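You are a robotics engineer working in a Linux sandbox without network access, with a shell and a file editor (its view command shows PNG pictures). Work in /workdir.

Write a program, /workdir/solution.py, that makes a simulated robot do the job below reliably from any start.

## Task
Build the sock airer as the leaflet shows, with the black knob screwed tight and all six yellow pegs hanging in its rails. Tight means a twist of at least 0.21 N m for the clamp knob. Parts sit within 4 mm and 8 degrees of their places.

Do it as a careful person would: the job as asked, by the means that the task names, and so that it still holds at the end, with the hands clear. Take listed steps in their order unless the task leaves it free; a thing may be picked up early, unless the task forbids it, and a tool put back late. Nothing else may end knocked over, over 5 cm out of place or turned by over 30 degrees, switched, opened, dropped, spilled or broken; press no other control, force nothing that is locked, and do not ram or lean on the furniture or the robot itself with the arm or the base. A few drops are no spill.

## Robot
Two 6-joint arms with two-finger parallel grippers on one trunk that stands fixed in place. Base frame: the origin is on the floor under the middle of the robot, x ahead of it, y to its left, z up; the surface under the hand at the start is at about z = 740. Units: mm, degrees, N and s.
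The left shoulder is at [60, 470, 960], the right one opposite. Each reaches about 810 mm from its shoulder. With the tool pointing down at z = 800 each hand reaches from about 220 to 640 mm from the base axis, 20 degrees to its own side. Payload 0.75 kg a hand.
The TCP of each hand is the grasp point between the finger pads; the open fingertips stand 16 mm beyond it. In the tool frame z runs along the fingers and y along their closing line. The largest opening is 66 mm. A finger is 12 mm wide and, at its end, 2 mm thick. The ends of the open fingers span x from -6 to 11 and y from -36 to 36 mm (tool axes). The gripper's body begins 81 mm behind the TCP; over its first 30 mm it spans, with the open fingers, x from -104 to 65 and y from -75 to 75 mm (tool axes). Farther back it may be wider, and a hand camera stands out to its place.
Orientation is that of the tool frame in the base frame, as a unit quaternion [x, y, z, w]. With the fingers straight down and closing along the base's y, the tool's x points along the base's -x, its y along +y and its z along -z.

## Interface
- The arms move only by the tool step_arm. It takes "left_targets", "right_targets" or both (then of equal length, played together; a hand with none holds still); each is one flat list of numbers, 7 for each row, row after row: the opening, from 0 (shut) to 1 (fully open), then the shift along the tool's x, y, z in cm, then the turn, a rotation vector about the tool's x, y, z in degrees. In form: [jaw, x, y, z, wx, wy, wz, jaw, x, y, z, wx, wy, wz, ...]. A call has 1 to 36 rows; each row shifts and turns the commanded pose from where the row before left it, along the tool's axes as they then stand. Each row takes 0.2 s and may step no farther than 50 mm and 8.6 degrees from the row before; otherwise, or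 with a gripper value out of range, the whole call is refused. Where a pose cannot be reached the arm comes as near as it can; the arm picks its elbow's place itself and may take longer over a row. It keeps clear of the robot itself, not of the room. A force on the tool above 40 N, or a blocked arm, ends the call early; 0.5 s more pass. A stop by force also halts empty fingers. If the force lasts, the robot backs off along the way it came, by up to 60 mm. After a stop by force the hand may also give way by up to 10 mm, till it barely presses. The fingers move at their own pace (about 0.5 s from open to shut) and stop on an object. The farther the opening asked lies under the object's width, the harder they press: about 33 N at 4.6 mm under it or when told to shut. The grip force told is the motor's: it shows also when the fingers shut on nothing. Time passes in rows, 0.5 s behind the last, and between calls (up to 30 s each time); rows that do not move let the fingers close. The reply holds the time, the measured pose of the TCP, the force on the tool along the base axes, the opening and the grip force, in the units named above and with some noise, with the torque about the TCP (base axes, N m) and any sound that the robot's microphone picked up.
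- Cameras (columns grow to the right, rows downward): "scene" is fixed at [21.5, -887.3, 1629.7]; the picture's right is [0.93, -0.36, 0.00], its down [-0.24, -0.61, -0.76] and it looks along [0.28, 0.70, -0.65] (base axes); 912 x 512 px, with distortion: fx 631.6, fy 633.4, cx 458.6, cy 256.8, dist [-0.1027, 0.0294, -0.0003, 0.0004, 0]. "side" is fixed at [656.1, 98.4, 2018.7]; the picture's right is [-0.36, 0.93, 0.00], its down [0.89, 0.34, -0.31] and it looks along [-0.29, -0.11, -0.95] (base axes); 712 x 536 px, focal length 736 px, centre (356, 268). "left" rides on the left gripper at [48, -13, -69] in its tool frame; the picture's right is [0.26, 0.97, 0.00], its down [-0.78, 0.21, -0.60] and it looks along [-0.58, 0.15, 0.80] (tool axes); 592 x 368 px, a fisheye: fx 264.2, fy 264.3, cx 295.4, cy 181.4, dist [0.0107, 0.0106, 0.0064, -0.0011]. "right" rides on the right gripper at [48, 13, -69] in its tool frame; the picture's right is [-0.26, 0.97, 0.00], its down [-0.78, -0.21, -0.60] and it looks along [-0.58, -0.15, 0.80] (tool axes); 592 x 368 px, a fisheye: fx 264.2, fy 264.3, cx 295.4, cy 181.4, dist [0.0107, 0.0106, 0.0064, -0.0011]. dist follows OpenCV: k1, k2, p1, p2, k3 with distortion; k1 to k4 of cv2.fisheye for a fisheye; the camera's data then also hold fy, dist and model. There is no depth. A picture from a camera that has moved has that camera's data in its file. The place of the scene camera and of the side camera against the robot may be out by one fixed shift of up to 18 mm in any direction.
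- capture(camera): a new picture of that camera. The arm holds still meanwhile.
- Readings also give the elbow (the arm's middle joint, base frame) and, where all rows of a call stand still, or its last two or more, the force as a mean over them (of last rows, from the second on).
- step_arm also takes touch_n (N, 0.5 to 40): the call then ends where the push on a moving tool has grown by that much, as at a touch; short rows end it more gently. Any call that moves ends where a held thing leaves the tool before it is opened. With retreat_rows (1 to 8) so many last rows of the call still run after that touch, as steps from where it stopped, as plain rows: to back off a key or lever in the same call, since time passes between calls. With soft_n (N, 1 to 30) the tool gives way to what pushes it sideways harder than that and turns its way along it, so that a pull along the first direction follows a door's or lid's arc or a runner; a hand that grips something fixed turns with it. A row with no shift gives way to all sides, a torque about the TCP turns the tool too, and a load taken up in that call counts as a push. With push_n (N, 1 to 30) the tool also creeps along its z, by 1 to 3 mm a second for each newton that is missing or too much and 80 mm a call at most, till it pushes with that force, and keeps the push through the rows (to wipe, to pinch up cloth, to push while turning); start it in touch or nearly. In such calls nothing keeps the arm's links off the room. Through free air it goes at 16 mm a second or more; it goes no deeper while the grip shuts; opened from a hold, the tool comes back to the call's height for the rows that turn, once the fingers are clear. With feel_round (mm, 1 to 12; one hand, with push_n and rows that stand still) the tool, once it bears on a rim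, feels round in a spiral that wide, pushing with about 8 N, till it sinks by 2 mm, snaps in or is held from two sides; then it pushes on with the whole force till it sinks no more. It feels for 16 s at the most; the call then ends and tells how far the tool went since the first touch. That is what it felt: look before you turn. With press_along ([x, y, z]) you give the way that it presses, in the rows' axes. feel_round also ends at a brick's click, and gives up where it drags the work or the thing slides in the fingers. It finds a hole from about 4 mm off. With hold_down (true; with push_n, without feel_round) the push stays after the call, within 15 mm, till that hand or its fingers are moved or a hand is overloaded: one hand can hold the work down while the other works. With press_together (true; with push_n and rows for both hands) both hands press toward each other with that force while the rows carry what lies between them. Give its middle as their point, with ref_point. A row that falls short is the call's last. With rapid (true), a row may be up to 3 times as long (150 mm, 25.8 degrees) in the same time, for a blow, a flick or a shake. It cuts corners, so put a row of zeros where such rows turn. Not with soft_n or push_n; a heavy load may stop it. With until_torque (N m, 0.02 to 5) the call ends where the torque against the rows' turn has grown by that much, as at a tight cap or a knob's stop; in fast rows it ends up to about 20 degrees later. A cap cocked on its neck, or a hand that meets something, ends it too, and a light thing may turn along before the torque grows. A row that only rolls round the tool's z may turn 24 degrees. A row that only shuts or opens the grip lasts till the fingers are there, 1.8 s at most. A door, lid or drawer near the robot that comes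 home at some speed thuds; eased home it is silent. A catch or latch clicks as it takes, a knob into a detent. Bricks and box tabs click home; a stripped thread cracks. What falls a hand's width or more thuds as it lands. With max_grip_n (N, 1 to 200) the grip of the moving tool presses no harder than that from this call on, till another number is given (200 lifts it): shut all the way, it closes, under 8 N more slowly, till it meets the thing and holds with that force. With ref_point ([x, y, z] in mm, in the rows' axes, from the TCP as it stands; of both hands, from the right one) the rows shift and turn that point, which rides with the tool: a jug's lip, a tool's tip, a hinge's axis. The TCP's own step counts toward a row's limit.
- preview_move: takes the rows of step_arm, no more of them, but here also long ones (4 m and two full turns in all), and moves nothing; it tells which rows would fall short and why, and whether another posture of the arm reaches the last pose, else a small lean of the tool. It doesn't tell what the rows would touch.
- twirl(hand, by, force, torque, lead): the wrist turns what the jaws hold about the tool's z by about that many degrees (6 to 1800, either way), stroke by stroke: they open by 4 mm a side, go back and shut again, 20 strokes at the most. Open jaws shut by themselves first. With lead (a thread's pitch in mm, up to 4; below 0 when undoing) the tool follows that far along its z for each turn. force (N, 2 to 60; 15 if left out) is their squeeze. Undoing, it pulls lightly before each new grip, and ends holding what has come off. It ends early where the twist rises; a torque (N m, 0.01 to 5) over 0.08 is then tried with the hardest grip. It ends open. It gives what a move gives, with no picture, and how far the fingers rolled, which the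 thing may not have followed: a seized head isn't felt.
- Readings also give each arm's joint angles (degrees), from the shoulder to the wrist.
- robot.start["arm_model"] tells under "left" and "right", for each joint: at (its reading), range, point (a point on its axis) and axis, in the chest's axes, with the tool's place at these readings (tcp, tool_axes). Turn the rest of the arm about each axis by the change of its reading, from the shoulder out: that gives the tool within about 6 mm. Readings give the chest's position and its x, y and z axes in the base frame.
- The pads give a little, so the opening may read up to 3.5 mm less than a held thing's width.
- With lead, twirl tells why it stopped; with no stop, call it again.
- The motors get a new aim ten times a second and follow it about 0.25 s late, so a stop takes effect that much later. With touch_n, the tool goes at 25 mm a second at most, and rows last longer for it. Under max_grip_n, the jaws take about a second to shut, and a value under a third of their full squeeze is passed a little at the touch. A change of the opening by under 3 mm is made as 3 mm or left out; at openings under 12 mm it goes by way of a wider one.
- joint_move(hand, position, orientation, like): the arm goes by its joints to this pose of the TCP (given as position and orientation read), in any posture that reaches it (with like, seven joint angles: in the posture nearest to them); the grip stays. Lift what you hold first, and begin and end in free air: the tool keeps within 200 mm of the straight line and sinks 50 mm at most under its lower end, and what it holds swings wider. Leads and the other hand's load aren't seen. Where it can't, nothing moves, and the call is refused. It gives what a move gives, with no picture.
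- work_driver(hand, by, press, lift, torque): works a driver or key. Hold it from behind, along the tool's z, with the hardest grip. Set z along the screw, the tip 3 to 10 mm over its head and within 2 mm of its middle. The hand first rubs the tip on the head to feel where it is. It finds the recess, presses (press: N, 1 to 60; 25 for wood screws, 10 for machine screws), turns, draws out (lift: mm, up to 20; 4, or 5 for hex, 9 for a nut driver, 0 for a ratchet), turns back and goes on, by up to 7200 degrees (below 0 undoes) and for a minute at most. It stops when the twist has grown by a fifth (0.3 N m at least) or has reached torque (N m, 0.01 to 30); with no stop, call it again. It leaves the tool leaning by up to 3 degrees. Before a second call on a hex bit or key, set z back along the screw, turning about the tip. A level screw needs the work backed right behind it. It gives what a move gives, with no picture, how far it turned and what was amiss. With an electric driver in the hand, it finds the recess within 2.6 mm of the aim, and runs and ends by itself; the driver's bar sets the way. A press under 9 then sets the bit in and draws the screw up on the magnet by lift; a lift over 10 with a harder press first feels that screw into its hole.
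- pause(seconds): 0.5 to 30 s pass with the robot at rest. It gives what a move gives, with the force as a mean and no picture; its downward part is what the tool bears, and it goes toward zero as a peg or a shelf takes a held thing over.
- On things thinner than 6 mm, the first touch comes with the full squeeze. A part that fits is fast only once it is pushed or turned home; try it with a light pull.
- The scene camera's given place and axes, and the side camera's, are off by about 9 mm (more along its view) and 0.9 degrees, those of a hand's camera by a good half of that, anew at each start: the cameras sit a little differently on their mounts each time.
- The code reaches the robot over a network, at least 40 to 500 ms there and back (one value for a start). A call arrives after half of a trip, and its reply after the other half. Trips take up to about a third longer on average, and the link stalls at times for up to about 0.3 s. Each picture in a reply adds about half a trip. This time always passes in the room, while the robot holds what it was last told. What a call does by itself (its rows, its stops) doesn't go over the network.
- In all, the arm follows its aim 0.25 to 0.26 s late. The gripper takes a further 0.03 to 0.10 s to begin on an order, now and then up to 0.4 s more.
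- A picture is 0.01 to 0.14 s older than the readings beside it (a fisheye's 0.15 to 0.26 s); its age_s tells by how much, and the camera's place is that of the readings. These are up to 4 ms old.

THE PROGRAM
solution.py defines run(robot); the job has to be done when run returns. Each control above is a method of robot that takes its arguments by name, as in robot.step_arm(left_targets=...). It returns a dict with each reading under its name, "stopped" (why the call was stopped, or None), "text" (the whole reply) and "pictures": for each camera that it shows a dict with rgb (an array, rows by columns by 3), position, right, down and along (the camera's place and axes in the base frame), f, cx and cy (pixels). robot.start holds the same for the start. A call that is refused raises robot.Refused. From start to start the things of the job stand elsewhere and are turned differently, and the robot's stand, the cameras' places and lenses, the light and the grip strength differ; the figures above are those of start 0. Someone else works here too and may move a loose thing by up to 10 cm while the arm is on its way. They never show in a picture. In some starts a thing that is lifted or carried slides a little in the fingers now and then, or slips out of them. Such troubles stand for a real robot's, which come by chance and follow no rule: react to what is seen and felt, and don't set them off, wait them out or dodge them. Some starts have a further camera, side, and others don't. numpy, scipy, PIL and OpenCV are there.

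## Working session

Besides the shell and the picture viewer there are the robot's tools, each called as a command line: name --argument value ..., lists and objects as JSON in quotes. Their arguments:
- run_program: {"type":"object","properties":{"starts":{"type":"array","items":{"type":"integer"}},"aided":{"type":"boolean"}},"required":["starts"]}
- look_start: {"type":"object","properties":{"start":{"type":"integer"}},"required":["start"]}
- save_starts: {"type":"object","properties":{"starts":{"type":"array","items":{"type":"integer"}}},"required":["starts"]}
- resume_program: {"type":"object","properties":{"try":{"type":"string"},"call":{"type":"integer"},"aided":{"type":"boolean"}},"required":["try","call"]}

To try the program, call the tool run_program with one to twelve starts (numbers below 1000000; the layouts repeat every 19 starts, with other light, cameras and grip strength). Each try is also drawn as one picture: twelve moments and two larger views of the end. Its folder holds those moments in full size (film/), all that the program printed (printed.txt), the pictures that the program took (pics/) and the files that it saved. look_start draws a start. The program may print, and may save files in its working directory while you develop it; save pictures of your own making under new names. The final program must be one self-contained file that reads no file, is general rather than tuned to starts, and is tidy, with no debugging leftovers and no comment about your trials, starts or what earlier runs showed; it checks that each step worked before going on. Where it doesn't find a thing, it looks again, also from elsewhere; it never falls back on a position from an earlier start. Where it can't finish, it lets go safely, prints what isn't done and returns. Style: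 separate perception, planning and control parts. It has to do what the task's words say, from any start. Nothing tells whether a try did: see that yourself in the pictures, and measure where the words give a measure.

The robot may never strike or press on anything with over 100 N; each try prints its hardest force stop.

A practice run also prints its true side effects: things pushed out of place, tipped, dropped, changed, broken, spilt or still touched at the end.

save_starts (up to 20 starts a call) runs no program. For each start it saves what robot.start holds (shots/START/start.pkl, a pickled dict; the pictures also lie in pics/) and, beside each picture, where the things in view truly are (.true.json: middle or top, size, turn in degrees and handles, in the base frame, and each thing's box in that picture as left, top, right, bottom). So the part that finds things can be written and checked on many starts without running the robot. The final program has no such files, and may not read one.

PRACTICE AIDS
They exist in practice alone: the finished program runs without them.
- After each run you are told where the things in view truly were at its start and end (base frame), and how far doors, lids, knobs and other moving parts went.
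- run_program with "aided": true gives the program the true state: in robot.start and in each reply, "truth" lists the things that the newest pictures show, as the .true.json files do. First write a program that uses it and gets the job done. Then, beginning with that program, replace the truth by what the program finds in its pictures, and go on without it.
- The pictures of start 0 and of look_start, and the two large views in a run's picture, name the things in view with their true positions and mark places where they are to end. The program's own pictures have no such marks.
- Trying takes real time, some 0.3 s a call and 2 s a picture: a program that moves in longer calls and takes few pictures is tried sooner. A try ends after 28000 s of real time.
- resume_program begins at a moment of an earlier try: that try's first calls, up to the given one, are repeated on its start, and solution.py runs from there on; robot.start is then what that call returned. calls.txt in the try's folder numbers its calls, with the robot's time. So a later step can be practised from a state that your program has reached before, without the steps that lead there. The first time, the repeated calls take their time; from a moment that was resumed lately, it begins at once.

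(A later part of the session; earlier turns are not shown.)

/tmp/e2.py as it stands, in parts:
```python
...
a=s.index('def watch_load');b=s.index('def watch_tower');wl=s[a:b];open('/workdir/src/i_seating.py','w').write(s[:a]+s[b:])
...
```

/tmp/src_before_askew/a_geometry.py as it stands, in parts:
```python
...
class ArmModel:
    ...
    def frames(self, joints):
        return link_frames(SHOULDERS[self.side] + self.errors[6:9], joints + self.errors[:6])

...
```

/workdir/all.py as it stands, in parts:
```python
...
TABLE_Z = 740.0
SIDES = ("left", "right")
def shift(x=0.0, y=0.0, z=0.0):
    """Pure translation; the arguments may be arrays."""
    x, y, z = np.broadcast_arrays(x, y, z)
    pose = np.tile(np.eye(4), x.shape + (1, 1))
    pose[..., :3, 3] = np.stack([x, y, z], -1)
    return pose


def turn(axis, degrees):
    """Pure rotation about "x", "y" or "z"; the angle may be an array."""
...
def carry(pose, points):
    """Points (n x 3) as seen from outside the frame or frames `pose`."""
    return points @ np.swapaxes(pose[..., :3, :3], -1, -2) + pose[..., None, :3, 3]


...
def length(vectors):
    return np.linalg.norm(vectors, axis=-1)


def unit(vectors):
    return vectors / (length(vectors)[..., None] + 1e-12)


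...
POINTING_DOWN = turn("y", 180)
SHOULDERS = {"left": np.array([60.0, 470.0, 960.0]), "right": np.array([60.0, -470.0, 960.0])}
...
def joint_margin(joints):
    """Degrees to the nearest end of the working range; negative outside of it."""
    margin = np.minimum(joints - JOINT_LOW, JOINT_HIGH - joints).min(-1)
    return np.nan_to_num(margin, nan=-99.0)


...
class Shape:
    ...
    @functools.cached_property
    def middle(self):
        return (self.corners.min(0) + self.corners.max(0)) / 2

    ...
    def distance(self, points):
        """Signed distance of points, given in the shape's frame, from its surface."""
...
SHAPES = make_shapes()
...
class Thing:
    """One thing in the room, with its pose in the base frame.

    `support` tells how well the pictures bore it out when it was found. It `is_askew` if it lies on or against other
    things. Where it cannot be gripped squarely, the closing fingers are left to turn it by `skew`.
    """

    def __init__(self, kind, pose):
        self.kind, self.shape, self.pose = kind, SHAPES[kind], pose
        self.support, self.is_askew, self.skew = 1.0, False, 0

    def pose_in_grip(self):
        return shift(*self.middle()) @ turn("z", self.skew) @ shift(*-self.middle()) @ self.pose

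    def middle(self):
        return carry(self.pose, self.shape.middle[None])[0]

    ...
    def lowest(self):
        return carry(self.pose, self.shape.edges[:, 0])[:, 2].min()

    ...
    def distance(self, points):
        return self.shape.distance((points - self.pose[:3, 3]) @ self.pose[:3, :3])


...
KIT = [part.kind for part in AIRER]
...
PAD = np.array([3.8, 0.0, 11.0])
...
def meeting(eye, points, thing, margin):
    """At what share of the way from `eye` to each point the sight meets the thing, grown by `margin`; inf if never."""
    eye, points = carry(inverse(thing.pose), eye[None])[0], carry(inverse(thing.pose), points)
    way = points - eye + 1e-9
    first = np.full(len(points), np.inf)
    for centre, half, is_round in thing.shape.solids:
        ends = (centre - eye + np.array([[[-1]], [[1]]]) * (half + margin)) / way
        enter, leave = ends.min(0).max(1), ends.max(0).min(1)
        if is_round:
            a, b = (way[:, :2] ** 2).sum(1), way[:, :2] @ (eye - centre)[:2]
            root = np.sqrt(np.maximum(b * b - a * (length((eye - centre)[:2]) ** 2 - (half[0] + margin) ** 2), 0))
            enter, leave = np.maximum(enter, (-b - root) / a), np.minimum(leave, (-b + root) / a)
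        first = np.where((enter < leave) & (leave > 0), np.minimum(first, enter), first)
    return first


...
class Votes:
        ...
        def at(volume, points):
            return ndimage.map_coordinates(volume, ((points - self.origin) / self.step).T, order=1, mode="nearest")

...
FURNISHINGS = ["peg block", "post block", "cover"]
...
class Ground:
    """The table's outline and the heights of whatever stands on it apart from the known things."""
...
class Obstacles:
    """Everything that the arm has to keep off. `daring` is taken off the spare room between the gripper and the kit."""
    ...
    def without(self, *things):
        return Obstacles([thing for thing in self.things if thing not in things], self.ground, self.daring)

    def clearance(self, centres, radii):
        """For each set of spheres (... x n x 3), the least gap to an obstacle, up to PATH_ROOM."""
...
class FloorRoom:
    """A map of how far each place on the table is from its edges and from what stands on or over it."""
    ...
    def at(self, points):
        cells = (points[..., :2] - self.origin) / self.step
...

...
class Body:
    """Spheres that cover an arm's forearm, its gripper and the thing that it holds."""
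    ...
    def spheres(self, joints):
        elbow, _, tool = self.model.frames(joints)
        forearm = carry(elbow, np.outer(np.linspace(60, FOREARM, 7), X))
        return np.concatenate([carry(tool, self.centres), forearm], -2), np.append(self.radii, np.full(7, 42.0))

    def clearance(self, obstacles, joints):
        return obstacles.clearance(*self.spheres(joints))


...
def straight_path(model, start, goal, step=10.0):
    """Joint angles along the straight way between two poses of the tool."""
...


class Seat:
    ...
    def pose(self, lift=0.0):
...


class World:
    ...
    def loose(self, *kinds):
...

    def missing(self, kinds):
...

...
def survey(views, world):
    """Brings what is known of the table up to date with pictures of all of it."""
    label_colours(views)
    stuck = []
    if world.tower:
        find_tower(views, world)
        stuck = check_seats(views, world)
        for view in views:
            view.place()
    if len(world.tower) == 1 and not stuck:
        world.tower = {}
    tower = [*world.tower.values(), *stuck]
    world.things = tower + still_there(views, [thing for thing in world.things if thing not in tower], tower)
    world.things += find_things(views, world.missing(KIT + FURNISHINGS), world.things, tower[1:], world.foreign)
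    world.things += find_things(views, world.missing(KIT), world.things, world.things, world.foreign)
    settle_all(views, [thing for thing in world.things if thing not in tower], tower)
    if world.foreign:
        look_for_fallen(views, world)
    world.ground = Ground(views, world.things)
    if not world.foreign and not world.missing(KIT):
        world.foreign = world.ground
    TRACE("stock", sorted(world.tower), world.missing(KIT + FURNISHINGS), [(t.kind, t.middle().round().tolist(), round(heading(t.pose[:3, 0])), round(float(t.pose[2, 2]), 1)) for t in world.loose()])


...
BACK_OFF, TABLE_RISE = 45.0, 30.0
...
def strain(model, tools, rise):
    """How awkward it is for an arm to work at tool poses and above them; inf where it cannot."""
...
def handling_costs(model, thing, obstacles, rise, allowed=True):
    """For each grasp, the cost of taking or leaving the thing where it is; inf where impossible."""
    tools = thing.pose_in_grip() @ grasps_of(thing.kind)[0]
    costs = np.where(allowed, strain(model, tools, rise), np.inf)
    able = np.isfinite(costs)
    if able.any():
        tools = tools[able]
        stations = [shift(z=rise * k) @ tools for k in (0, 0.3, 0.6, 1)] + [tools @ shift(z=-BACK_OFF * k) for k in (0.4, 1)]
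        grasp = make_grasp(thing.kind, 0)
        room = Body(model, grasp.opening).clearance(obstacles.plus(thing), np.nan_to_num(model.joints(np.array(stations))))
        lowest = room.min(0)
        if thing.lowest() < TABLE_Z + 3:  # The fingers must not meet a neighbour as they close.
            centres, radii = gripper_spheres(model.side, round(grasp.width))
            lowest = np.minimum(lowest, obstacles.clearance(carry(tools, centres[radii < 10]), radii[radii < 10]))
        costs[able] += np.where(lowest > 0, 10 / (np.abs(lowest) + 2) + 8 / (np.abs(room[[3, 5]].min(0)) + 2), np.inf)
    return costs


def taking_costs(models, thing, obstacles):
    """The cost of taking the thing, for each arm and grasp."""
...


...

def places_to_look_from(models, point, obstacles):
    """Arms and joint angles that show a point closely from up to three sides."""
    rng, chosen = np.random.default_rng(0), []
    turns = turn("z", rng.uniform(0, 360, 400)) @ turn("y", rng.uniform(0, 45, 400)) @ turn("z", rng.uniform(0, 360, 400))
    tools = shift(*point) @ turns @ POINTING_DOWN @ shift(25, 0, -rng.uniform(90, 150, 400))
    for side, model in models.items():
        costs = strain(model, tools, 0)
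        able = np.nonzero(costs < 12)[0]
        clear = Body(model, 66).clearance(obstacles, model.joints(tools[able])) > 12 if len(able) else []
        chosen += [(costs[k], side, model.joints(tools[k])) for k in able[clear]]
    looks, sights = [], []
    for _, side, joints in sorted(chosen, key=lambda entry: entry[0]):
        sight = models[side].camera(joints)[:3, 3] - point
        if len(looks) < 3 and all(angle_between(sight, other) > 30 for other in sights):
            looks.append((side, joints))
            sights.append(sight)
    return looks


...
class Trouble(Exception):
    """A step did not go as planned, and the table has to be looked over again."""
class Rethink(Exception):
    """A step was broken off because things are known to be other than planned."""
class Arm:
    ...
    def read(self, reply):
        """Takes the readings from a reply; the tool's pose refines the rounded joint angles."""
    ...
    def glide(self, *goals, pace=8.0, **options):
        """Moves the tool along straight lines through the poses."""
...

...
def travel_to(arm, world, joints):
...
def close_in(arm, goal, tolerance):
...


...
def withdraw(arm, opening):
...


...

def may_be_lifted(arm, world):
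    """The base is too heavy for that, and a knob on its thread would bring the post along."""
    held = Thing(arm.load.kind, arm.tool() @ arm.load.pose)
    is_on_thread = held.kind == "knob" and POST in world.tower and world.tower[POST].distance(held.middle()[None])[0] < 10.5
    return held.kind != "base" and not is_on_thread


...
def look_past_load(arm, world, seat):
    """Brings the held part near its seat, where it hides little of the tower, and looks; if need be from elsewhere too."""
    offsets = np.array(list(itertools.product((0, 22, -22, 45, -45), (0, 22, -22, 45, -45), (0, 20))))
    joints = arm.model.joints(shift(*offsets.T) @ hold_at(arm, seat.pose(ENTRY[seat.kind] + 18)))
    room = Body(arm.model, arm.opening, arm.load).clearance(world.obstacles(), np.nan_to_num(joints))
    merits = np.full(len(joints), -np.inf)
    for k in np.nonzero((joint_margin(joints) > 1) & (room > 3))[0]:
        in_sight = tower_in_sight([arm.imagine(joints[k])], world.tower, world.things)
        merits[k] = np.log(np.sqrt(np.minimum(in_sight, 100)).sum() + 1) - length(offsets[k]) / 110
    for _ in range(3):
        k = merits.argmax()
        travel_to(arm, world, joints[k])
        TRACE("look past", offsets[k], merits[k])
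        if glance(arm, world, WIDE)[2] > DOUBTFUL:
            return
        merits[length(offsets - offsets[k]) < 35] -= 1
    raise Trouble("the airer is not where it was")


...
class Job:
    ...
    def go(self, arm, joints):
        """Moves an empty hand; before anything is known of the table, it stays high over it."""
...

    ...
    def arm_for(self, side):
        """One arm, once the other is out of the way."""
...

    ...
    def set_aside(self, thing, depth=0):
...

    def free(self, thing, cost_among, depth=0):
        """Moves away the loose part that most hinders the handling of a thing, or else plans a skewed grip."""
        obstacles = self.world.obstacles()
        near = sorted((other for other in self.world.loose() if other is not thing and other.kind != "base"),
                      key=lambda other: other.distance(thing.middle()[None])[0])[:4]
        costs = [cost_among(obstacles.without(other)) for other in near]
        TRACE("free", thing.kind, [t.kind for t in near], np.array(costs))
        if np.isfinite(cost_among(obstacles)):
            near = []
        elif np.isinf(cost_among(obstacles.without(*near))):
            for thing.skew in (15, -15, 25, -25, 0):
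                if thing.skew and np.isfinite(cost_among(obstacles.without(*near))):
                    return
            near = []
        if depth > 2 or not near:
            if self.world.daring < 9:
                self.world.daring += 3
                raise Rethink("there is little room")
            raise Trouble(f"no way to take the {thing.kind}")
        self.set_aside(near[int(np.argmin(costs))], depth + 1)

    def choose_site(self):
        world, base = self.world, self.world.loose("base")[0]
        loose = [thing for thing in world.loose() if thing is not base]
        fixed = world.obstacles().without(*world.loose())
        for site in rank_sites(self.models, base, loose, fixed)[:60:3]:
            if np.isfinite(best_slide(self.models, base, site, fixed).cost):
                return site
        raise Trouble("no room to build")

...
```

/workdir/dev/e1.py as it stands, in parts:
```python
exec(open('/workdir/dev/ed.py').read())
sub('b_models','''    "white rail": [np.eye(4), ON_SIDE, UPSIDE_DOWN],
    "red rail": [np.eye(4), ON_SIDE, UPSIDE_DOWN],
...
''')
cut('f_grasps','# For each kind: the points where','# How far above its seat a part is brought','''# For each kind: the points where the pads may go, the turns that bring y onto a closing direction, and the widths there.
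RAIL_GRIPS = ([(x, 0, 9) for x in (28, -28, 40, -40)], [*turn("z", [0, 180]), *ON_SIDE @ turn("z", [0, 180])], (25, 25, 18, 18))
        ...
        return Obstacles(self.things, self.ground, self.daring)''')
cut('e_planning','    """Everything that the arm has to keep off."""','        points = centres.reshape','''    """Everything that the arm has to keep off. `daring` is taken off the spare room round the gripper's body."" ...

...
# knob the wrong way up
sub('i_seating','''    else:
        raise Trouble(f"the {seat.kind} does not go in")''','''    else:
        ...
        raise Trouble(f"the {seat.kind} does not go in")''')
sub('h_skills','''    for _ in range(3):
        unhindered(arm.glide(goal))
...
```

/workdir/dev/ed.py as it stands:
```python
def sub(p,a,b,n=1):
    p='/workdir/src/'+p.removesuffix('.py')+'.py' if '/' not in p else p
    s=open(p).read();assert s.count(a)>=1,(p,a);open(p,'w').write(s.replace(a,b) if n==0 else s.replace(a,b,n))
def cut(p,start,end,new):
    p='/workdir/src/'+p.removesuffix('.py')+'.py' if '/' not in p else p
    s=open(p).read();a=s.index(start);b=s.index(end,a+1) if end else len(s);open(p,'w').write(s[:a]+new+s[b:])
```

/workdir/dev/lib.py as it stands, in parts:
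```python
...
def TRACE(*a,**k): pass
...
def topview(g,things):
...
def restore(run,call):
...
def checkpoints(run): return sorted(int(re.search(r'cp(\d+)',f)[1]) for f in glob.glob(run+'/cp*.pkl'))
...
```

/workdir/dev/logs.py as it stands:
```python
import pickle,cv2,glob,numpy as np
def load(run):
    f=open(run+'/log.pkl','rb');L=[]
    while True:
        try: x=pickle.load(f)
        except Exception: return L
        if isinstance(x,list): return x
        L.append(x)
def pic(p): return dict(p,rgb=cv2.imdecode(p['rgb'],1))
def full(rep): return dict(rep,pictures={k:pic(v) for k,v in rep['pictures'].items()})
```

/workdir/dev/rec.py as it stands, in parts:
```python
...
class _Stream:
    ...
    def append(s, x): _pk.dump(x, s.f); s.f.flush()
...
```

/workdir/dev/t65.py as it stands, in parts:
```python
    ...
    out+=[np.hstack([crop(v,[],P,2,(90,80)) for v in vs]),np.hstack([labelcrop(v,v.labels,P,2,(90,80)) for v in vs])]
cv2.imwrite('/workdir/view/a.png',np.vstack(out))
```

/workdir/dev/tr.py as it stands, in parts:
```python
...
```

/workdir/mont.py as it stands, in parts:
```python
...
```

```bash
cd /workdir/dev; export OMP_NUM_THREADS=1; cp -r ../src /tmp/src_before_shove; python - <<'E'
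exec(open('ed.py').read())
cut('b_models','''    `support` tells how well''','''    def middle(self):
        return carry(self.pose''','''    `support` tells how well the pictures bore it out when it was found. It `is_askew` if it lies on or against other things.
    """

    def __init__(self, kind, pose):
        self.kind, self.shape, self.pose = kind, SHAPES[kind], pose
        self.support, self.is_askew = 1.0, False

''')
sub('f_grasps','thing.pose_in_grip()','thing.pose',0)
sub('h_skills','thing.pose_in_grip()','thing.pose',0)
sub('f_grasps','''def places_to_look_from(''','''def random_attitudes(rng, count, most_tilt):
    """Attitudes of the tool that point more or less down."""
    azimuths, tilts, rolls = rng.uniform(0, [360, most_tilt, 360], (count, 3)).T
    return turn("z", azimuths) @ turn("y", tilts) @ turn("z", rolls) @ POINTING_DOWN


def best_shove(models, thing, obstacles):
    """The arm, and the first and last pose of its shut fingers, to push a thing to a freer place; None if there is no way."""
    rng, others, count = np.random.default_rng(0), obstacles.without(thing), 8000
    ways, reaches = turn("z", rng.uniform(0, 360, count))[:, :3, 0], rng.uniform(20, 90, (count, 1))
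    outline = carry(thing.pose, thing.shape.edges[::len(thing.shape.edges) // 30, 0]) + 5 * Z
    moved = outline + (np.linspace(0, 1, 5)[:, None, None] * ways * reaches)[:, :, None]
    gaps = others.clearance(moved, np.zeros(len(outline)))
    is_free = gaps.min(0) > np.clip(gaps[0], -3, 3) - 1
    distances = np.min([length(moved[-1].mean(1) - SHOULDERS[side]) for side in SIDES], 0)
    costs = np.where(is_free, np.maximum(distances - 540, 0) / 10 - np.minimum(FloorRoom(others).at(moved[-1]).min(1), 45) / 5, np.inf)
    behind = np.append(thing.middle()[:2], min(thing.middle()[2], thing.lowest() + 9)) - ways[:, None] * np.arange(0, 150, 2)[:, None]
    tips = behind[np.arange(count), (thing.distance(behind) > 8).argmax(1)]
    starts = shift(*tips.T) @ random_attitudes(rng, count, 70) @ shift(-PAD[0], 0, -16)
    ends = shift(*(ways * (reaches + 6)).T) @ starts
    options = [(cost, side, k) for side in SIDES for k, cost in enumerate(costs + strain(models[side], starts, 0) / 2) if cost < 20]
    for _, side, k in sorted(options)[:1500]:
        body, joints = Body(models[side], 0), straight_path(models[side], starts[k], ends[k])
        coming = models[side].joints(starts[k] @ shift(z=np.linspace(0, -BACK_OFF, 3)))
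        if joint_margin(joints).min() > 1 and min(body.clearance(others, joints).min(), body.clearance(obstacles, coming).min()) > 1:
            return side, starts[k], ends[k]
    return None


def places_to_look_from(''')
sub('f_grasps','''    turns = turn("z", rng.uniform(0, 360, 400)) @ turn("y", rng.uniform(0, 45, 400)) @ turn("z", rng.uniform(0, 360, 400))
    tools = shift(*point) @ turns @ POINTING_DOWN @ shift(''','''    tools = shift(*point) @ random_attitudes(rng, 400, 45) @ shift(''')
sub('h_skills','''def may_be_lifted(''','''def shove(arm, world, start, end):
    """Pushes the shut fingers from one pose to another."""
    arm.jaw = 0.0
    travel_to(arm, world, arm.model.joints(start @ shift(z=-BACK_OFF)))
    close_in(arm, start @ shift(z=-8), 2)
    arm.glide(start, end, pace=5, learn=False)
    withdraw(arm, 0)


def may_be_lifted(''')
cut('j_job','''    def free(self''','''    def choose_site''','''    def free(self, thing, cost_among, depth=0):
        """Moves away the loose part that most hinders the handling of a thing; failing that, does with less room, or pushes it."""
        world, obstacles = self.world, self.world.obstacles()
        near = sorted((other for other in world.loose() if other is not thing and other.kind != "base"),
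                      key=lambda other: other.distance(thing.middle()[None])[0])[:4]
        TRACE("free", thing.kind, [t.kind for t in near], depth, world.daring)
        if depth <= 2 and np.isinf(cost_among(obstacles)) and np.isfinite(cost_among(obstacles.without(*near))):
            return self.set_aside(min(near, key=lambda other: cost_among(obstacles.without(other))), depth + 1)
        if world.daring < 9:
            world.daring += 3
            raise Rethink("there is little room")
        world.daring = 0
        push = best_shove(self.models, thing, world.obstacles()) if thing.kind != "base" else None
        TRACE("shove", push and (push[0], push[1][:3, 3], push[2][:3, 3]))
        if push:
            shove(self.arm_for(push[0]), world, *push[1:])
        raise Trouble(f"the {thing.kind} could not be gripped where it lay")

''')
E
cat > t70.py <<'E'
import lib
from lib import *
from multiprocessing import Pool
def one(a):
    r,kind,P=a;run=f'/workdir/runs/{r}';job=restore(run,checkpoints(run)[-1]);w=job.world;out=[r]
    t=min(w.loose(kind),key=lambda t:length(t.middle()-P));out.append(f'{t.middle()} {t.pose[:3,2]} tower {sorted(w.tower)}')
    for d in (0,3,6,9): w.daring=d;out.append(f'dare{d} {taking_costs(job.models,t,w.obstacles()).min():.1f}')
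    w.daring=0;t0=time.time();p=best_shove(job.models,t,w.obstacles());out.append(f'{time.time()-t0:.1f}s')
    if p:
        out.append(f'{p[0]} {p[1][:3,3]} -> {p[2][:3,3]} z {p[1][:3,2]}');d=p[2][:3,3]-p[1][:3,3];old=t.pose;m=t.middle()
        for yaw in (0,30,-30,90):
            t.pose=shift(*(d-6*unit(d)+m))@turn('z',yaw)@shift(*-m)@old;t.pose=shift(z=TABLE_Z-t.lowest())@t.pose;out.append(f'{taking_costs(job.models,t,w.obstacles()).min():.1f}')
    return ' '.join(out)
if __name__=='__main__':
  with Pool(2) as p:
    for r in p.imap(one,(('039_start63','knob',(361,-97,756)),('039_start64','peg',(616,-182,748)),('039_start66','peg',(320,-10,764)))): print(r,flush=True)
E
python t70.py
```

```text
039_start63 [360.32 -97.67 755.15] [0.98 0.22 0.  ] tower [] dare0 inf dare3 inf dare6 inf dare9 inf 4.1s right [ 342.92 -123.5   764.34] -> [362.02 -80.96 764.34] z [ 0.54 -0.08 -0.83] 1.2 1.2 1.2 1.2
039_start64 [ 626.62 -180.82  747.54] [ 0.97 -0.22  0.08] tower [0, 1, 2, 3, 4, 5, 6, 7, 8, 9, 10, 12] dare0 inf dare3 inf dare6 inf dare9 inf 2.6s
039_start66 [322.64  -8.4  763.08] [-0.41 -0.91  0.03] tower [0, 1, 2, 3, 4, 5, 6, 8, 9, 10, 11, 12] dare0 inf dare3 inf dare6 inf dare9 inf 12.2s
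```

```bash
cd /workdir/dev; export OMP_NUM_THREADS=1; cat > t71.py <<'E'
import lib,inspect
from lib import *
src=open('/workdir/src/f_grasps.py').read();src=src[src.index('def best_shove'):src.index('def places_to_look')]
src=src.replace('    for _, side, k in sorted','    print(is_free.sum(),gaps[0,0],len(options));R=[]\n    for _, side, k in sorted').replace('        if joint_margin(joints).min() > 1 and','        R.append((joint_margin(joints).min(),body.clearance(others, joints).min(), body.clearance(obstacles, coming).min(),body.clearance(Obstacles([],others.ground,0), joints).min()))\n        if joint_margin(joints).min() > 1 and').replace('    return None\n','    R=np.array(R);print(np.nanpercentile(R,[10,50,90,100],axis=0) if len(R) else 0)\n')
exec(src);ims=[]
for r,kind,P in (('039_start64','peg',(616,-182,748)),('039_start66','peg',(320,-10,764))):
    run=f'/workdir/runs/{r}';job=restore(run,checkpoints(run)[-1]);w=job.world;w.daring=0
    t=min(w.loose(kind),key=lambda t:length(t.middle()-P));best_shove(job.models,t,w.obstacles());ims.append(topview(w.ground,w.things))
cv2.imwrite('/workdir/view/a.png',np.vstack(ims))
E
python t71.py
```

```text
3468 3.0 483/workdir/all.py:1159: RuntimeWarning: invalid value encountered in cast
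  return tuple(np.clip(cells, 0, np.array(self.free.shape) - 1).astype(int).T)
Traceback (most recent call last):
  File "/workdir/dev/t71.py", line 8, in <module>
    t=min(w.loose(kind),key=lambda t:length(t.middle()-P));best_shove(job.models,t,w.obstacles());ims.append(topview(w.ground,w.things))
                                                           ~~~~~~~~~~^^^^^^^^^^^^^^^^^^^^^^^^^^^^
  File "<string>", line 20, in best_shove
  File "/workdir/all.py", line 1446, in clearance
    return obstacles.clearance(*self.spheres(joints))
           ~~~~~~~~~~~~~~~~~~~^^^^^^^^^^^^^^^^^^^^^^^
  File "/workdir/all.py", line 1396, in clearance
    free = np.minimum(self.ground.distance(points), reach)
                      ~~~~~~~~~~~~~~~~~~~~^^^^^^^^
  File "/workdir/all.py", line 1165, in distance
    return np.minimum(np.minimum(self.free[self.cells(points)], z - TABLE_Z + 1), np.minimum(platform, self.wall - x))
                                 ~~~~~~~~~^^^^^^^^^^^^^^^^^^^^
IndexError: index -9223372036854775808 is out of bounds for axis 0 with size 100
```

View /workdir/view/a.png

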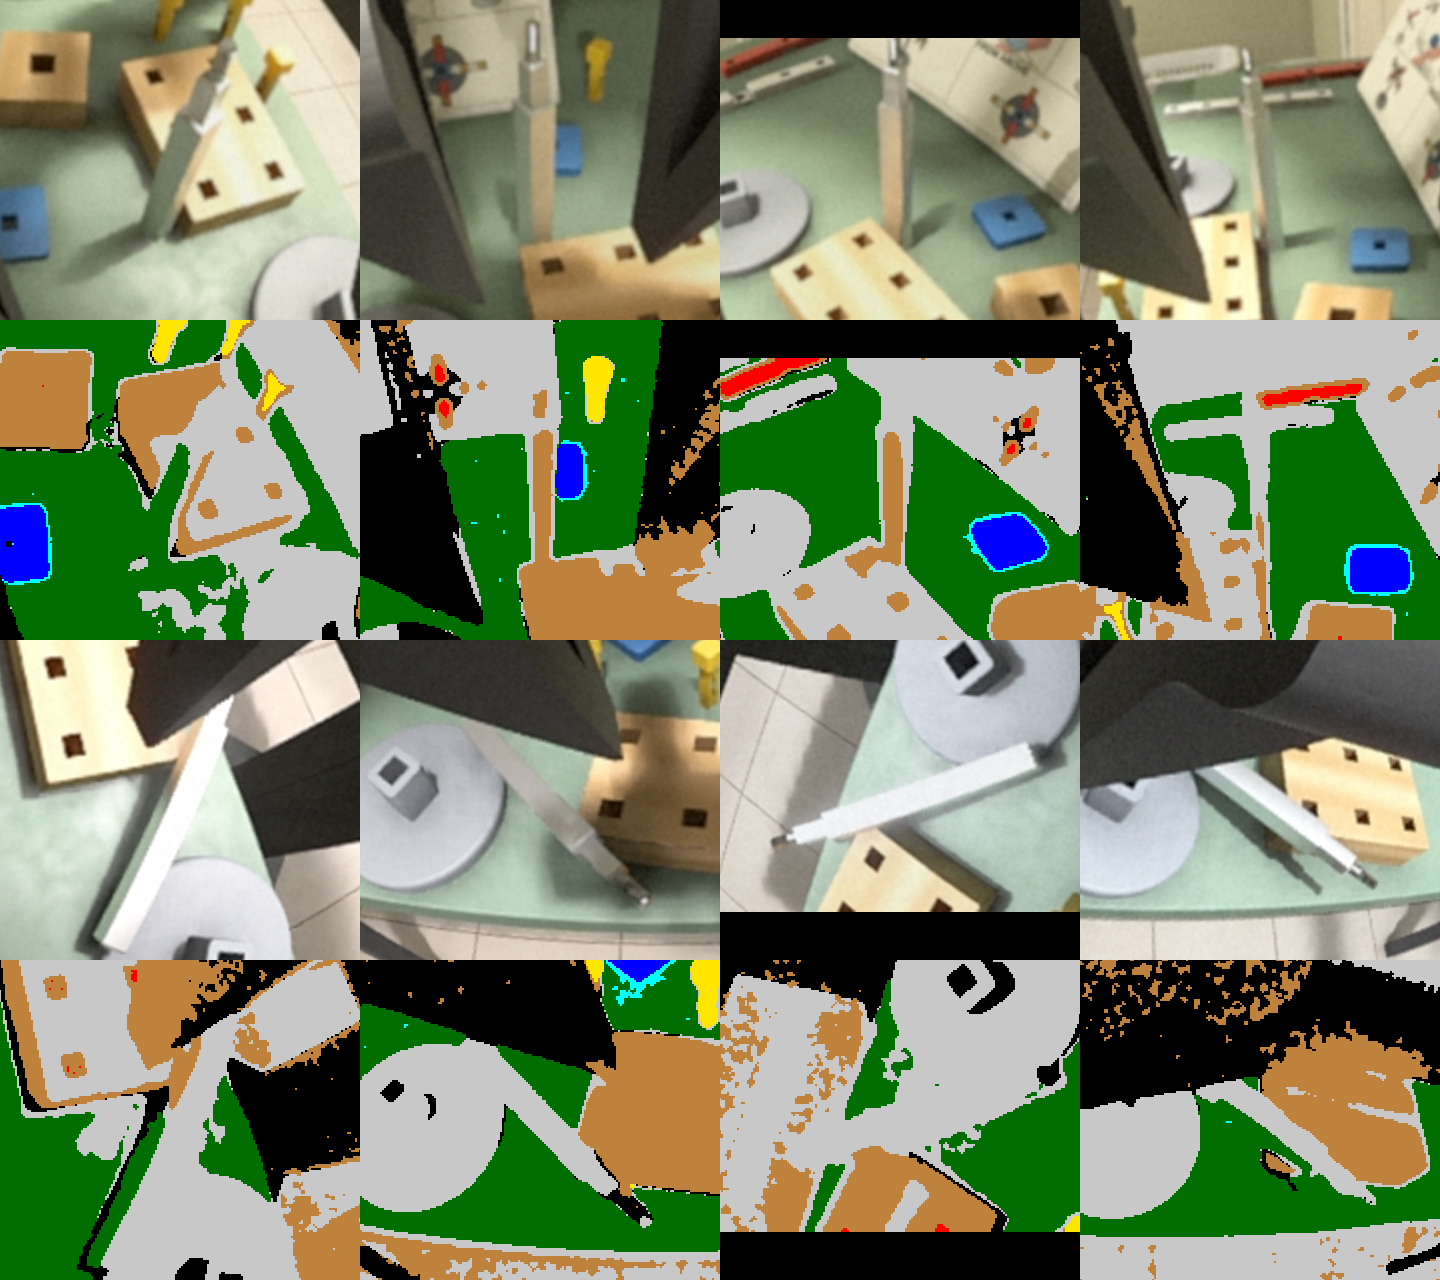

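```bash
cd /workdir/dev; export OMP_NUM_THREADS=1; python - <<'E'
exec(open('ed.py').read())
sub('e_planning','self.model.frames(joints)','self.model.frames(np.nan_to_num(joints))')
sub('f_grasps','np.nan_to_num(model.joints(np.array(stations)))','model.joints(np.array(stations))')
sub('i_seating','np.nan_to_num(joints)','joints')
E
python t71.py; sed -n 100,174p ../src/a_geometry.py; cat rec.py | head -70
```

```text
3468 3.0 483
[[ -3.78 -34.62 -26.57 -21.  ]
 [  5.92 -12.51 -11.   -11.  ]
 [ 10.97  -5.    -6.43  -2.51]
 [ 13.17   3.22   3.19   3.49]]
4421 -3.0 4602
[[  2.23 -51.26 -50.78 -21.  ]
 [ 13.54 -44.99 -37.23 -12.68]
 [ 20.24 -24.47 -23.15 -11.  ]
 [ 25.09  -6.63   4.94  16.  ]]
    twist = to_twist(inverse(a) @ b)
    return length(twist[..., :3]), length(twist[..., 3:])


POINTING_DOWN = turn("y", 180)
SHOULDERS = {"left": np.array([60.0, 470.0, 960.0]), "right": np.array([60.0, -470.0, 960.0])}
MIRROR = np.array([-1, 1, 1, -1, 1, -1])
UPPER_ARM = (59.55, 300.0)
FOREARM = 300.0
WRIST_TO_TCP = 199.7
JOINT_LOW = np.array([-150.0, -70.0, 24.0, -120.0, 18.0, -168.0])
JOINT_HIGH = np.array([150.0, 66.0, 150.0, 120.0, 110.0, 168.0])


def link_frames(shoulder, joints):
    """Frames of the elbow, the wrist and the tool for joint angles (... x 6)."""
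    q = np.moveaxis(np.asarray(joints, float), -1, 0)
    elbow = (shift(*shoulder) @ turn("z", q[0]) @ turn("y", q[1])
             @ shift(UPPER_ARM[0], 0, UPPER_ARM[1]) @ turn("y", q[2] - 90))
    wrist = elbow @ shift(FOREARM) @ turn("x", q[3]) @ turn("y", q[4])
    return elbow, wrist, wrist @ turn("x", q[5]) @ shift(WRIST_TO_TCP) @ turn("y", 90)


def solve_joints(shoulder, tool):
    """Joint angles for tool poses, elbow up and wrist bent down; NaN where out of reach."""
    wrist = tool[..., :3, 3] - WRIST_TO_TCP * tool[..., :3, 2] - shoulder
    reach, upper = length(wrist), np.hypot(*UPPER_ARM)
    crook = np.degrees(np.arctan2(*UPPER_ARM))
    with np.errstate(invalid="ignore"):
        at_shoulder = np.arccos((upper ** 2 + reach ** 2 - FOREARM ** 2) / (2 * upper * reach))
        at_elbow = np.arccos((upper ** 2 + FOREARM ** 2 - reach ** 2) / (2 * upper * FOREARM))
    waist = np.degrees(np.arctan2(wrist[..., 1], wrist[..., 0]))
    lean = np.degrees(np.arctan2(length(wrist[..., :2]), wrist[..., 2]) - at_shoulder) - crook
    bend = 180 - np.degrees(at_elbow) + crook
    m = turn("y", 90 - lean - bend) @ turn("z", -waist) @ tool @ turn("y", -90)
    hand = np.degrees([np.arctan2(m[..., 1, 0], -m[..., 2, 0]),
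                       np.arccos(np.clip(m[..., 0, 0], -1, 1)),
                       np.arctan2(m[..., 0, 1], m[..., 0, 2])])
    return np.stack([waist, lean, bend, *hand], -1)


def joint_margin(joints):
    """Degrees to the nearest end of the working range; negative outside of it."""
    margin = np.minimum(joints - JOINT_LOW, JOINT_HIGH - joints).min(-1)
    return np.nan_to_num(margin, nan=-99.0)


class ArmModel:
    """Where an arm's tool and camera truly are for given joint readings.

    `errors` holds the joints' offsets (6), the shift of the shoulder (3) and the shift and
    turn of the camera on its mount (6).
    """

    def __init__(self, side):
        self.side = side
        self.errors = np.zeros(15)
        s = 1.0 if side == "left" else -1.0
        axes = np.array([[0.256 * s, 0.967, 0], [-0.776, 0.205 * s, -0.596], [-0.576, 0.153 * s, 0.803]])
        self.nominal_mount = pose_of(Rotation.from_matrix(axes.T).as_matrix(), [47.9, -12.7 * s, -69.0])

    def frames(self, joints):
        return link_frames(SHOULDERS[self.side] + self.errors[6:9], joints + self.errors[:6])

    def tool(self, joints):
        return self.frames(joints)[2]

    def mount(self):
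        return self.nominal_mount @ from_twist(self.errors[9:])

    def camera(self, joints):
        return self.tool(joints) @ self.mount()

    def joints(self, tool):
        return solve_joints(SHOULDERS[self.side] + self.errors[6:9], tool) - self.errors[:6]

# ---- dev only: recorder -------------------------------------------------------------
import pickle as _pk, time as _tm, traceback as _tb, os as _os, sys as _sys, io as _io
np.set_printoptions(suppress=True, linewidth=200, precision=2)
cv2.setNumThreads(1)
class _Stream:
    def __init__(s): s.f = open("log.pkl", "wb")
    def append(s, x): _pk.dump(x, s.f); s.f.flush()
class Recorder:
    now = None
    def __init__(s, robot, first=0):
        s._r = robot; s.start = robot.start; s.Refused = robot.Refused; s.calls = s.first = first; s.time = robot.start.get("time")
        s.log = _Stream(); s.log.append(("start", {}, s._strip(robot.start))); s.trace = open("trace.txt", "w", buffering=1); s.shots = 0; Recorder.now = s
    def _strip(s, rep):
        out = dict(rep)
        out["pictures"] = {k: dict(v, rgb=cv2.imencode(".png", v["rgb"], [cv2.IMWRITE_PNG_COMPRESSION, 1])[1]) for k, v in rep.get("pictures", {}).items()}
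        return out
    def note(s, tag, **kw): s.log.append(("note", dict(kw, tag=tag), None))
    def __getattr__(s, name):
        if name.startswith("__"): raise AttributeError(name)
        def call(**kw):
            s.calls += 1
            try: rep = getattr(s._r, name)(**kw)
            except s.Refused as e:
                s.log.append((name, kw, str(e))); TRACE("REFUSED", name, str(e)); raise
            s.time = rep.get("time", s.time)
            extra = [l for l in rep["text"].split("\n") if not l.startswith(("time", "left", "right", "chest", "stops so far"))]
            if extra and name != "capture": TRACE("says", name, extra)
            s.log.append((name, kw, s._strip(rep))); return rep
        return call
    def save(s): s.log.f.close()
def _draw(v, things, sc=2, gamma=.8):
    im = cv2.resize((255 * (v.image[..., ::-1] / 255) ** gamma).astype(np.uint8), None, fx=sc, fy=sc, interpolation=cv2.INTER_CUBIC)
    for t in things:
        s = EdgeSamples.of(v, t, things)
        if len(s.points) < 2: continue
        s.match(1)
        for p, o, w in zip(s.pixels, s.offsets, s.weights): cv2.circle(im, tuple(np.round(((p + .5) * sc - .5) * 16).astype(int)), int(7 * sc), (255, 0, 255) if w > 0 and abs(o) < .9 else (255, 255, 0), -1, cv2.LINE_AA, 4)
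    return im[::-1, ::-1].copy()
def TRACE(*a, view=None, things=()):
    r = Recorder.now
    if r is None: return
    tag = ""
    if view is not None:
        r.shots += 1; tag = " [v%03d]" % r.shots; cv2.imwrite("v%03d.jpg" % r.shots, _draw(view, list(things)), [cv2.IMWRITE_JPEG_QUALITY, 88])
        r.note("view", n=r.shots, call=r.calls, camera=view.camera.copy(), tool=view.tool.copy(), joints=view.joints, opening=view.opening, side=view.model.side, errors=view.model.errors.copy(), things=[(t.kind, t.pose.copy()) for t in things])
    print("%4d %6.1f %4.0f" % (r.calls, r.time, _tm.process_time()), *("%.2f" % x if isinstance(x, float) else x for x in a), tag, file=r.trace)
class _P(_pk.Pickler):
    def persistent_id(s, o):
        if isinstance(o, Recorder): return "robot"
        if o is Recorder.now.Refused: return "refused"
        if isinstance(o, np.ndarray) and o.shape == (368, 592, 3): return "rgb"
        if isinstance(o, Ground):
            if not hasattr(o, "path"):
                o.path = _os.path.abspath("ground%d.pkl" % Recorder.now.calls); _pk.dump(o.__dict__, open(o.path, "wb"))
            return "ground:" + o.path
        if isinstance(o, Shape): return "shape:" + next(k for k, v in SHAPES.items() if v is o)
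        if isinstance(o, type) and globals().get(o.__name__) is o: return "class:" + o.__name__
class _U(_pk.Unpickler):
    def persistent_load(s, p):
        if p == "refused": return Recorder.now.Refused if Recorder.now else KeyError
        if p == "rgb": return np.zeros((368, 592, 3), np.uint8)
        if p.startswith("ground:"):
            g = Ground.__new__(Ground); g.__dict__.update(_pk.load(open(p[7:], "rb"))); return g
        return Recorder.now if p == "robot" else SHAPES[p[6:]] if p.startswith("shape:") else globals()[p[6:]]
    def find_class(s, m, n): return globals()[n] if m == "__main__" else super().find_class(m, n)
def CHECK(state):
    r = Recorder.now
    if r.calls - r.first > 1400: raise SystemError("dev cap")
    _P(open("cp%d.pkl" % r.calls, "wb")).dump(state); TRACE("checkpoint", r.calls)
```

View /workdir/view/a.png

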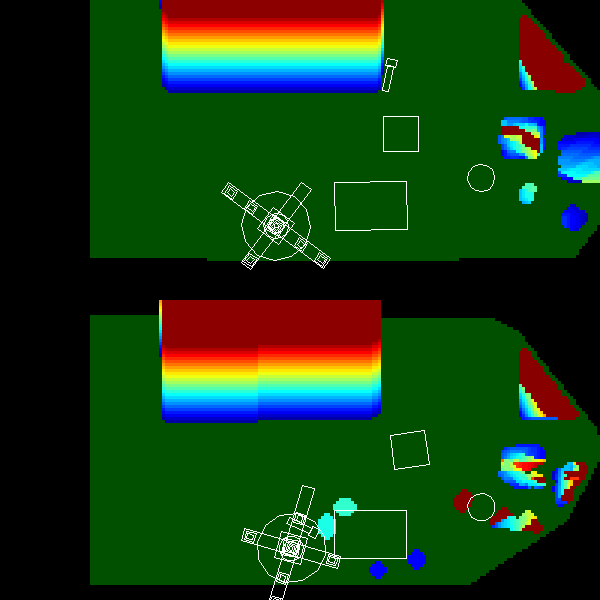

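```bash
cd /workdir/dev; export OMP_NUM_THREADS=1; python - <<'E'
exec(open('ed.py').read())
sub('e_world','''    world.ground = Ground(views, world.things)
''','''    world.ground = world.foreign if world.foreign and not world.missing(KIT + FURNISHINGS) else Ground(views, world.things)
''')
cut('f_grasps','def best_shove(','def places_to_look_from(','''def ways_to_shove(thing, others, rng, count):
    """Random pushes: where the fingertips start, how far they go, and a cost for where the thing ends up."""
    ways, reaches = turn("z", rng.uniform(0, 360, count))[:, :3, 0], rng.uniform(20, 90, (count, 1))
    outline = carry(thing.pose, thing.shape.edges[::len(thing.shape.edges) // 30, 0]) + 5 * Z
    moved = outline + (np.linspace(0, 1, 5)[:, None, None] * ways * reaches)[:, :, None]
    gaps = others.clearance(moved, np.zeros(len(outline)))
    is_free = gaps.min(0) > np.clip(gaps[0], -2, 3) - 1
    distances = np.min([length(moved[-1].mean(1) - SHOULDERS[side]) for side in SIDES], 0)
    costs = np.maximum(distances - 540, 0) / 10 - np.minimum(FloorRoom(others).at(moved[-1]).min(1), 45) / 5
    behind = np.append(thing.middle()[:2], min(thing.middle()[2], thing.lowest() + 9)) - ways[:, None] * np.arange(0, 150, 2)[:, None]
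    tips = behind[np.arange(count), (thing.distance(behind) > 8).argmax(1)]
    return tips[is_free], (ways * (reaches + 6))[is_free], costs[is_free]


def best_shove(models, thing, obstacles):
    """The arm, and the first and last pose of its shut fingers, to push a thing to a freer place; None if there is no way."""
    rng, others, options = np.random.default_rng(0), obstacles.without(thing), []
    tips, pushes, costs = (np.repeat(array, 40, 0) for array in ways_to_shove(thing, others, rng, 1000))
    starts = shift(*tips.T) @ random_attitudes(rng, len(tips), 75) @ shift(-PAD[0], 0, -16)
    ends = shift(*pushes.T) @ starts
    for side, model in models.items():
        totals, body = costs + (strain(model, starts, 0) + strain(model, ends, 0)) / 4, Body(model, 0)
        for some in np.array_split(np.argsort(totals)[:np.isfinite(totals).sum()], 40):
            for lift, share in ((0, 0), (0, 1), (0, 0.5), (BACK_OFF, 0), (BACK_OFF / 2, 0), (BACK_OFF, 1)):
                joints = model.joints(shift(*share * pushes[some].T) @ starts[some] @ shift(z=-lift))
                some = some[body.clearance(others if share else obstacles, joints) > 1] if len(some) else some
            if len(some):
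                options.append((totals[some[0]], side, starts[some[0]], ends[some[0]]))
                break
    return min(options, key=lambda option: option[0])[1:] if options else None


''')
sub('./t70.py',"w=job.world;","w=job.world;w.ground=w.foreign;")
E
python t70.py
```

```text
039_start63 [360.32 -97.67 755.15] [0.98 0.22 0.  ] tower [] dare0 inf dare3 inf dare6 inf dare9 inf 1.3s right [ 335.34 -116.73  762.41] -> [357.84 -86.78 762.41] z [ 0.44  0.07 -0.89] 1.2 1.2 1.2 1.2
039_start64 [ 626.62 -180.82  747.54] [ 0.97 -0.22  0.08] tower [0, 1, 2, 3, 4, 5, 6, 7, 8, 9, 10, 12] dare0 inf dare3 inf dare6 inf dare9 inf 1.3s right [ 587.56 -191.01  762.33] -> [ 615.1  -188.91  762.33] z [ 0.18  0.44 -0.88] inf inf inf inf
039_start66 [322.64  -8.4  763.08] [-0.41 -0.91  0.03] tower [0, 1, 2, 3, 4, 5, 6, 8, 9, 10, 11, 12] dare0 inf dare3 inf dare6 inf dare9 inf 1.9s left [353.77  36.76 772.68] -> [334.77   4.19 772.68] z [-0.43 -0.53 -0.73] inf inf inf inf
```

```bash
cd /workdir/dev; export OMP_NUM_THREADS=1; python - <<'E'
exec(open('ed.py').read())
cut('f_grasps','def ways_to_shove(','def places_to_look_from(','''def useful_pushes(models, thing, others):
    """Pushes after which the thing could be gripped: the cost of that, where the fingertips start, and how far they go."""
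    outline, room = carry(thing.pose, thing.shape.edges[::4, 0]) + 5 * Z, FloorRoom(others)
    middle = np.append(thing.middle()[:2], min(thing.middle()[2], thing.lowest() + 9))
    for way, reach in itertools.product(turn("z", np.arange(0, 360, 15))[:, :3, 0], (30, 55, 90)):
        gaps = others.clearance(outline + np.linspace(0, reach, 8)[:, None, None] * way, np.zeros(len(outline)))
        if gaps.min() > np.clip(gaps[0], -2, 3) - 1 and room.at(outline + reach * way).min() > 5:
            moved = Thing(thing.kind, shift(*reach * way[:2], TABLE_Z - thing.lowest()) @ thing.pose)
            behind = middle - np.outer(np.arange(0, 150, 2), way)
            yield taking_costs(models, moved, others).min(), behind[(thing.distance(behind) > 8).argmax()], (reach + 6) * way


def best_shove(models, thing, obstacles):
    """The arm, and the first and last pose of its shut fingers, to push a thing to a freer place; None if there is no way."""
    others = obstacles.without(thing)
    attitudes = random_attitudes(np.random.default_rng(0), 1500, 75) @ shift(-PAD[0], 0, -16)
    pushes = sorted((push for push in useful_pushes(models, thing, others) if np.isfinite(push[0])), key=lambda push: push[0])
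    for (_, tip, push), (side, model) in itertools.product(pushes, models.items()):
        starts = shift(*tip) @ attitudes
        costs = strain(model, starts, 0) + strain(model, shift(*push) @ starts, 0)
        for back, share in ((0, 0), (0, 1), (0, 0.5), (BACK_OFF, 0), (BACK_OFF / 2, 0), (BACK_OFF, 1)):
            able = np.isfinite(costs)
            joints = model.joints(shift(*share * push) @ starts[able] @ shift(z=-back))
            costs[able] += np.where(Body(model, 0).clearance(others if share else obstacles, joints) > 1, 0, np.inf)
        if np.isfinite(costs).any():
            return side, starts[costs.argmin()], shift(*push) @ starts[costs.argmin()]
    return None


''')
E
python t70.py
```

```text
039_start63 [360.32 -97.67 755.15] [0.98 0.22 0.  ] tower [] dare0 inf dare3 inf dare6 inf dare9 inf 4.5s right [ 337.47 -111.89  764.11] -> [380.6  -68.76 764.11] z [ 0.29  0.05 -0.96] 1.2 1.2 1.3 1.6
039_start64 [ 626.62 -180.82  747.54] [ 0.97 -0.22  0.08] tower [0, 1, 2, 3, 4, 5, 6, 7, 8, 9, 10, 12] dare0 inf dare3 inf dare6 inf dare9 inf 0.8s
039_start66 [322.64  -8.4  763.08] [-0.41 -0.91  0.03] tower [0, 1, 2, 3, 4, 5, 6, 8, 9, 10, 11, 12] dare0 inf dare3 inf dare6 inf dare9 inf 0.7s
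```

```bash
cd /workdir; export OMP_NUM_THREADS=1; cat dev/build.py; ls runs/039_start63/cp*; python dev/tr.py 039_start63 60 130 'TROUBLE|INJECT|checkpoint|free' 150 8; echo 'MOST_STEPS = 4' > dev/exSteps.py; cd dev; timeout 560 python sim.py 0 1 2 3 4 5 6 7
```

```text
"""build.py dev [run call] [extra.py] | final"""
import sys,glob,re
src=''.join(open(f).read() for f in sorted(glob.glob('/workdir/src/*.py')))
if sys.argv[1]=='final':
    src=''.join(l for l in src.splitlines(True) if not re.match(r'\s*(TRACE|CHECK)\(',l))
    open('/workdir/solution.py','w').write(src)
else:
    a=sys.argv[2:];extra=open(a.pop()).read() if a and a[-1].endswith('.py') else ''
    cp=repr(f'/workdir/runs/{a[0]}/cp{a[1]}.pkl') if a else None
    open('/workdir/solution.py','w').write(src+open('/workdir/dev/rec.py').read()+f'''
def main(job):
    job.build(); job.clear_hands()
    print("Not done: " + ", ".join(job.undone()) if job.undone() else "The airer is built.")
{extra}
def run(robot):
    import resource
    r = Recorder(robot, {a[1] if a else 0})
    try: main(RESTORE({cp}) if {cp} else Job(r))
    except Exception: print(_tb.format_exc()[-700:]); TRACE(_tb.format_exc())
    finally: r.save(); print("cpu", round(_tm.process_time()), "MB", resource.getrusage(0).ru_maxrss >> 10, "calls", r.calls, "t", r.time)
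''')
runs/039_start63/cp127.pkl
runs/039_start63/cp144.pkl
runs/039_start63/cp2.pkl
runs/039_start63/cp37.pkl
runs/039_start63/cp47.pkl
runs/039_start63/cp83.pkl
runs/039_start63/cp93.pkl
83 checkpoint 83
91 INJECT disc [366.31 50.51 848.06]
93 TROUBLE the disc has slipped out of the fingers ['step', 'place_base', 'set_aside', 'relay', 'put_down', 'travel_to', 'set_opening', 'play', 'check_ho
93 checkpoint 93
127 checkpoint 127
0 [0. 0.] site [324. -36.] 150 35s  ~peg ~knob ~disc slider23/101 ~peg POSTr8/76 HUBr8/69 WHITl15/68 RED l23/60 DISCr15/74 KNOBr15/78 PEGr0/83 PEGl8/72 PEGr15/55 PEGr8/63 PEGr30/66 PEGr23/56
1 [0. 0.] site [324. -36.] 150 38s  ~knob ~disc slidel23/77 ~peg ~peg POSTr8/76 HUBr15/79 WHITl15/65 RED l23/60 DISCl23/67 KNOBr15/78 PEGr0/83 PEGl15/79 PEGr30/66 PEGr15/55 PEGr23/56 PEGr8/63
2 [ 0. 50.] site [324.  36.] 60 48s  ~knob ~disc slidel8/84 ~peg ~peg POSTr15/64 ~peg HUBr23/68 WHITl8/70 RED l0/75 DISCl15/78 KNOBl15/78 PEGl0/79 PEGr0/72 PEGr15/74 PEGl23/78 PEGl30/65 PEGr30/49
3 [0. 0.] site [324. -36.] 150 42s  ~peg ~peg slider15/93 ~peg POSTr8/76 HUBr30/96 WHITl15/65 RED l23/60 DISCl23/67 KNOBr15/78 PEGr0/83 PEGl8/72 PEGr30/66 PEGr15/55 PEGr23/56 PEGr8/63
4 [  0. -50.] site [324. -60.] 165 34s  ~peg ~knob slider15/88 ~disc POSTr0/75 HUBr8/76 WHITl23/56 RED l23/63 DISCr15/83 KNOBr8/75 PEGr0/71 PEGr8/70 PEGr23/67 PEGr0/88 PEGr30/73 PEGr30/66
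5 [ 0. 50.] site [324.  36.] 60 43s the peg could not be gripped where it lay ~peg ~peg ~knob ~disc slidel15/85 ~peg POSTr15/64 ~hub HUBr23/68 WHITl0/67 RED l15/69 DISCl15/78 KNOBl15/78 PEGl0/79 PEGr8/81 PEGl0/71 PEGl15/72 PEGr23/84 DARE DARE DARE
6 [50.  0.] site [372. -36.] 75 37s  ~knob ~disc slider23/91 ~peg POSTr15/76 ~peg HUBr8/58 WHITl23/53 RED l23/63 DISCr15/68 KNOBr15/69 PEGr0/80 PEGr8/74 PEGl23/67 PEGr30/64 PEGr8/63 PEGr30/50
7 [ 0. 50.] site [336.  36.] 60 44s  ~peg ~disc slidel8/82 ~peg ~peg ~peg ~peg POSTr15/61 HUBr15/53 WHITl8/68 RED l0/73 DISCl15/76 KNOBl15/76 PEGl0/78 PEGr8/79 PEGr15/73 PEGl23/75 PEGl30/63 PEGr30/45
```

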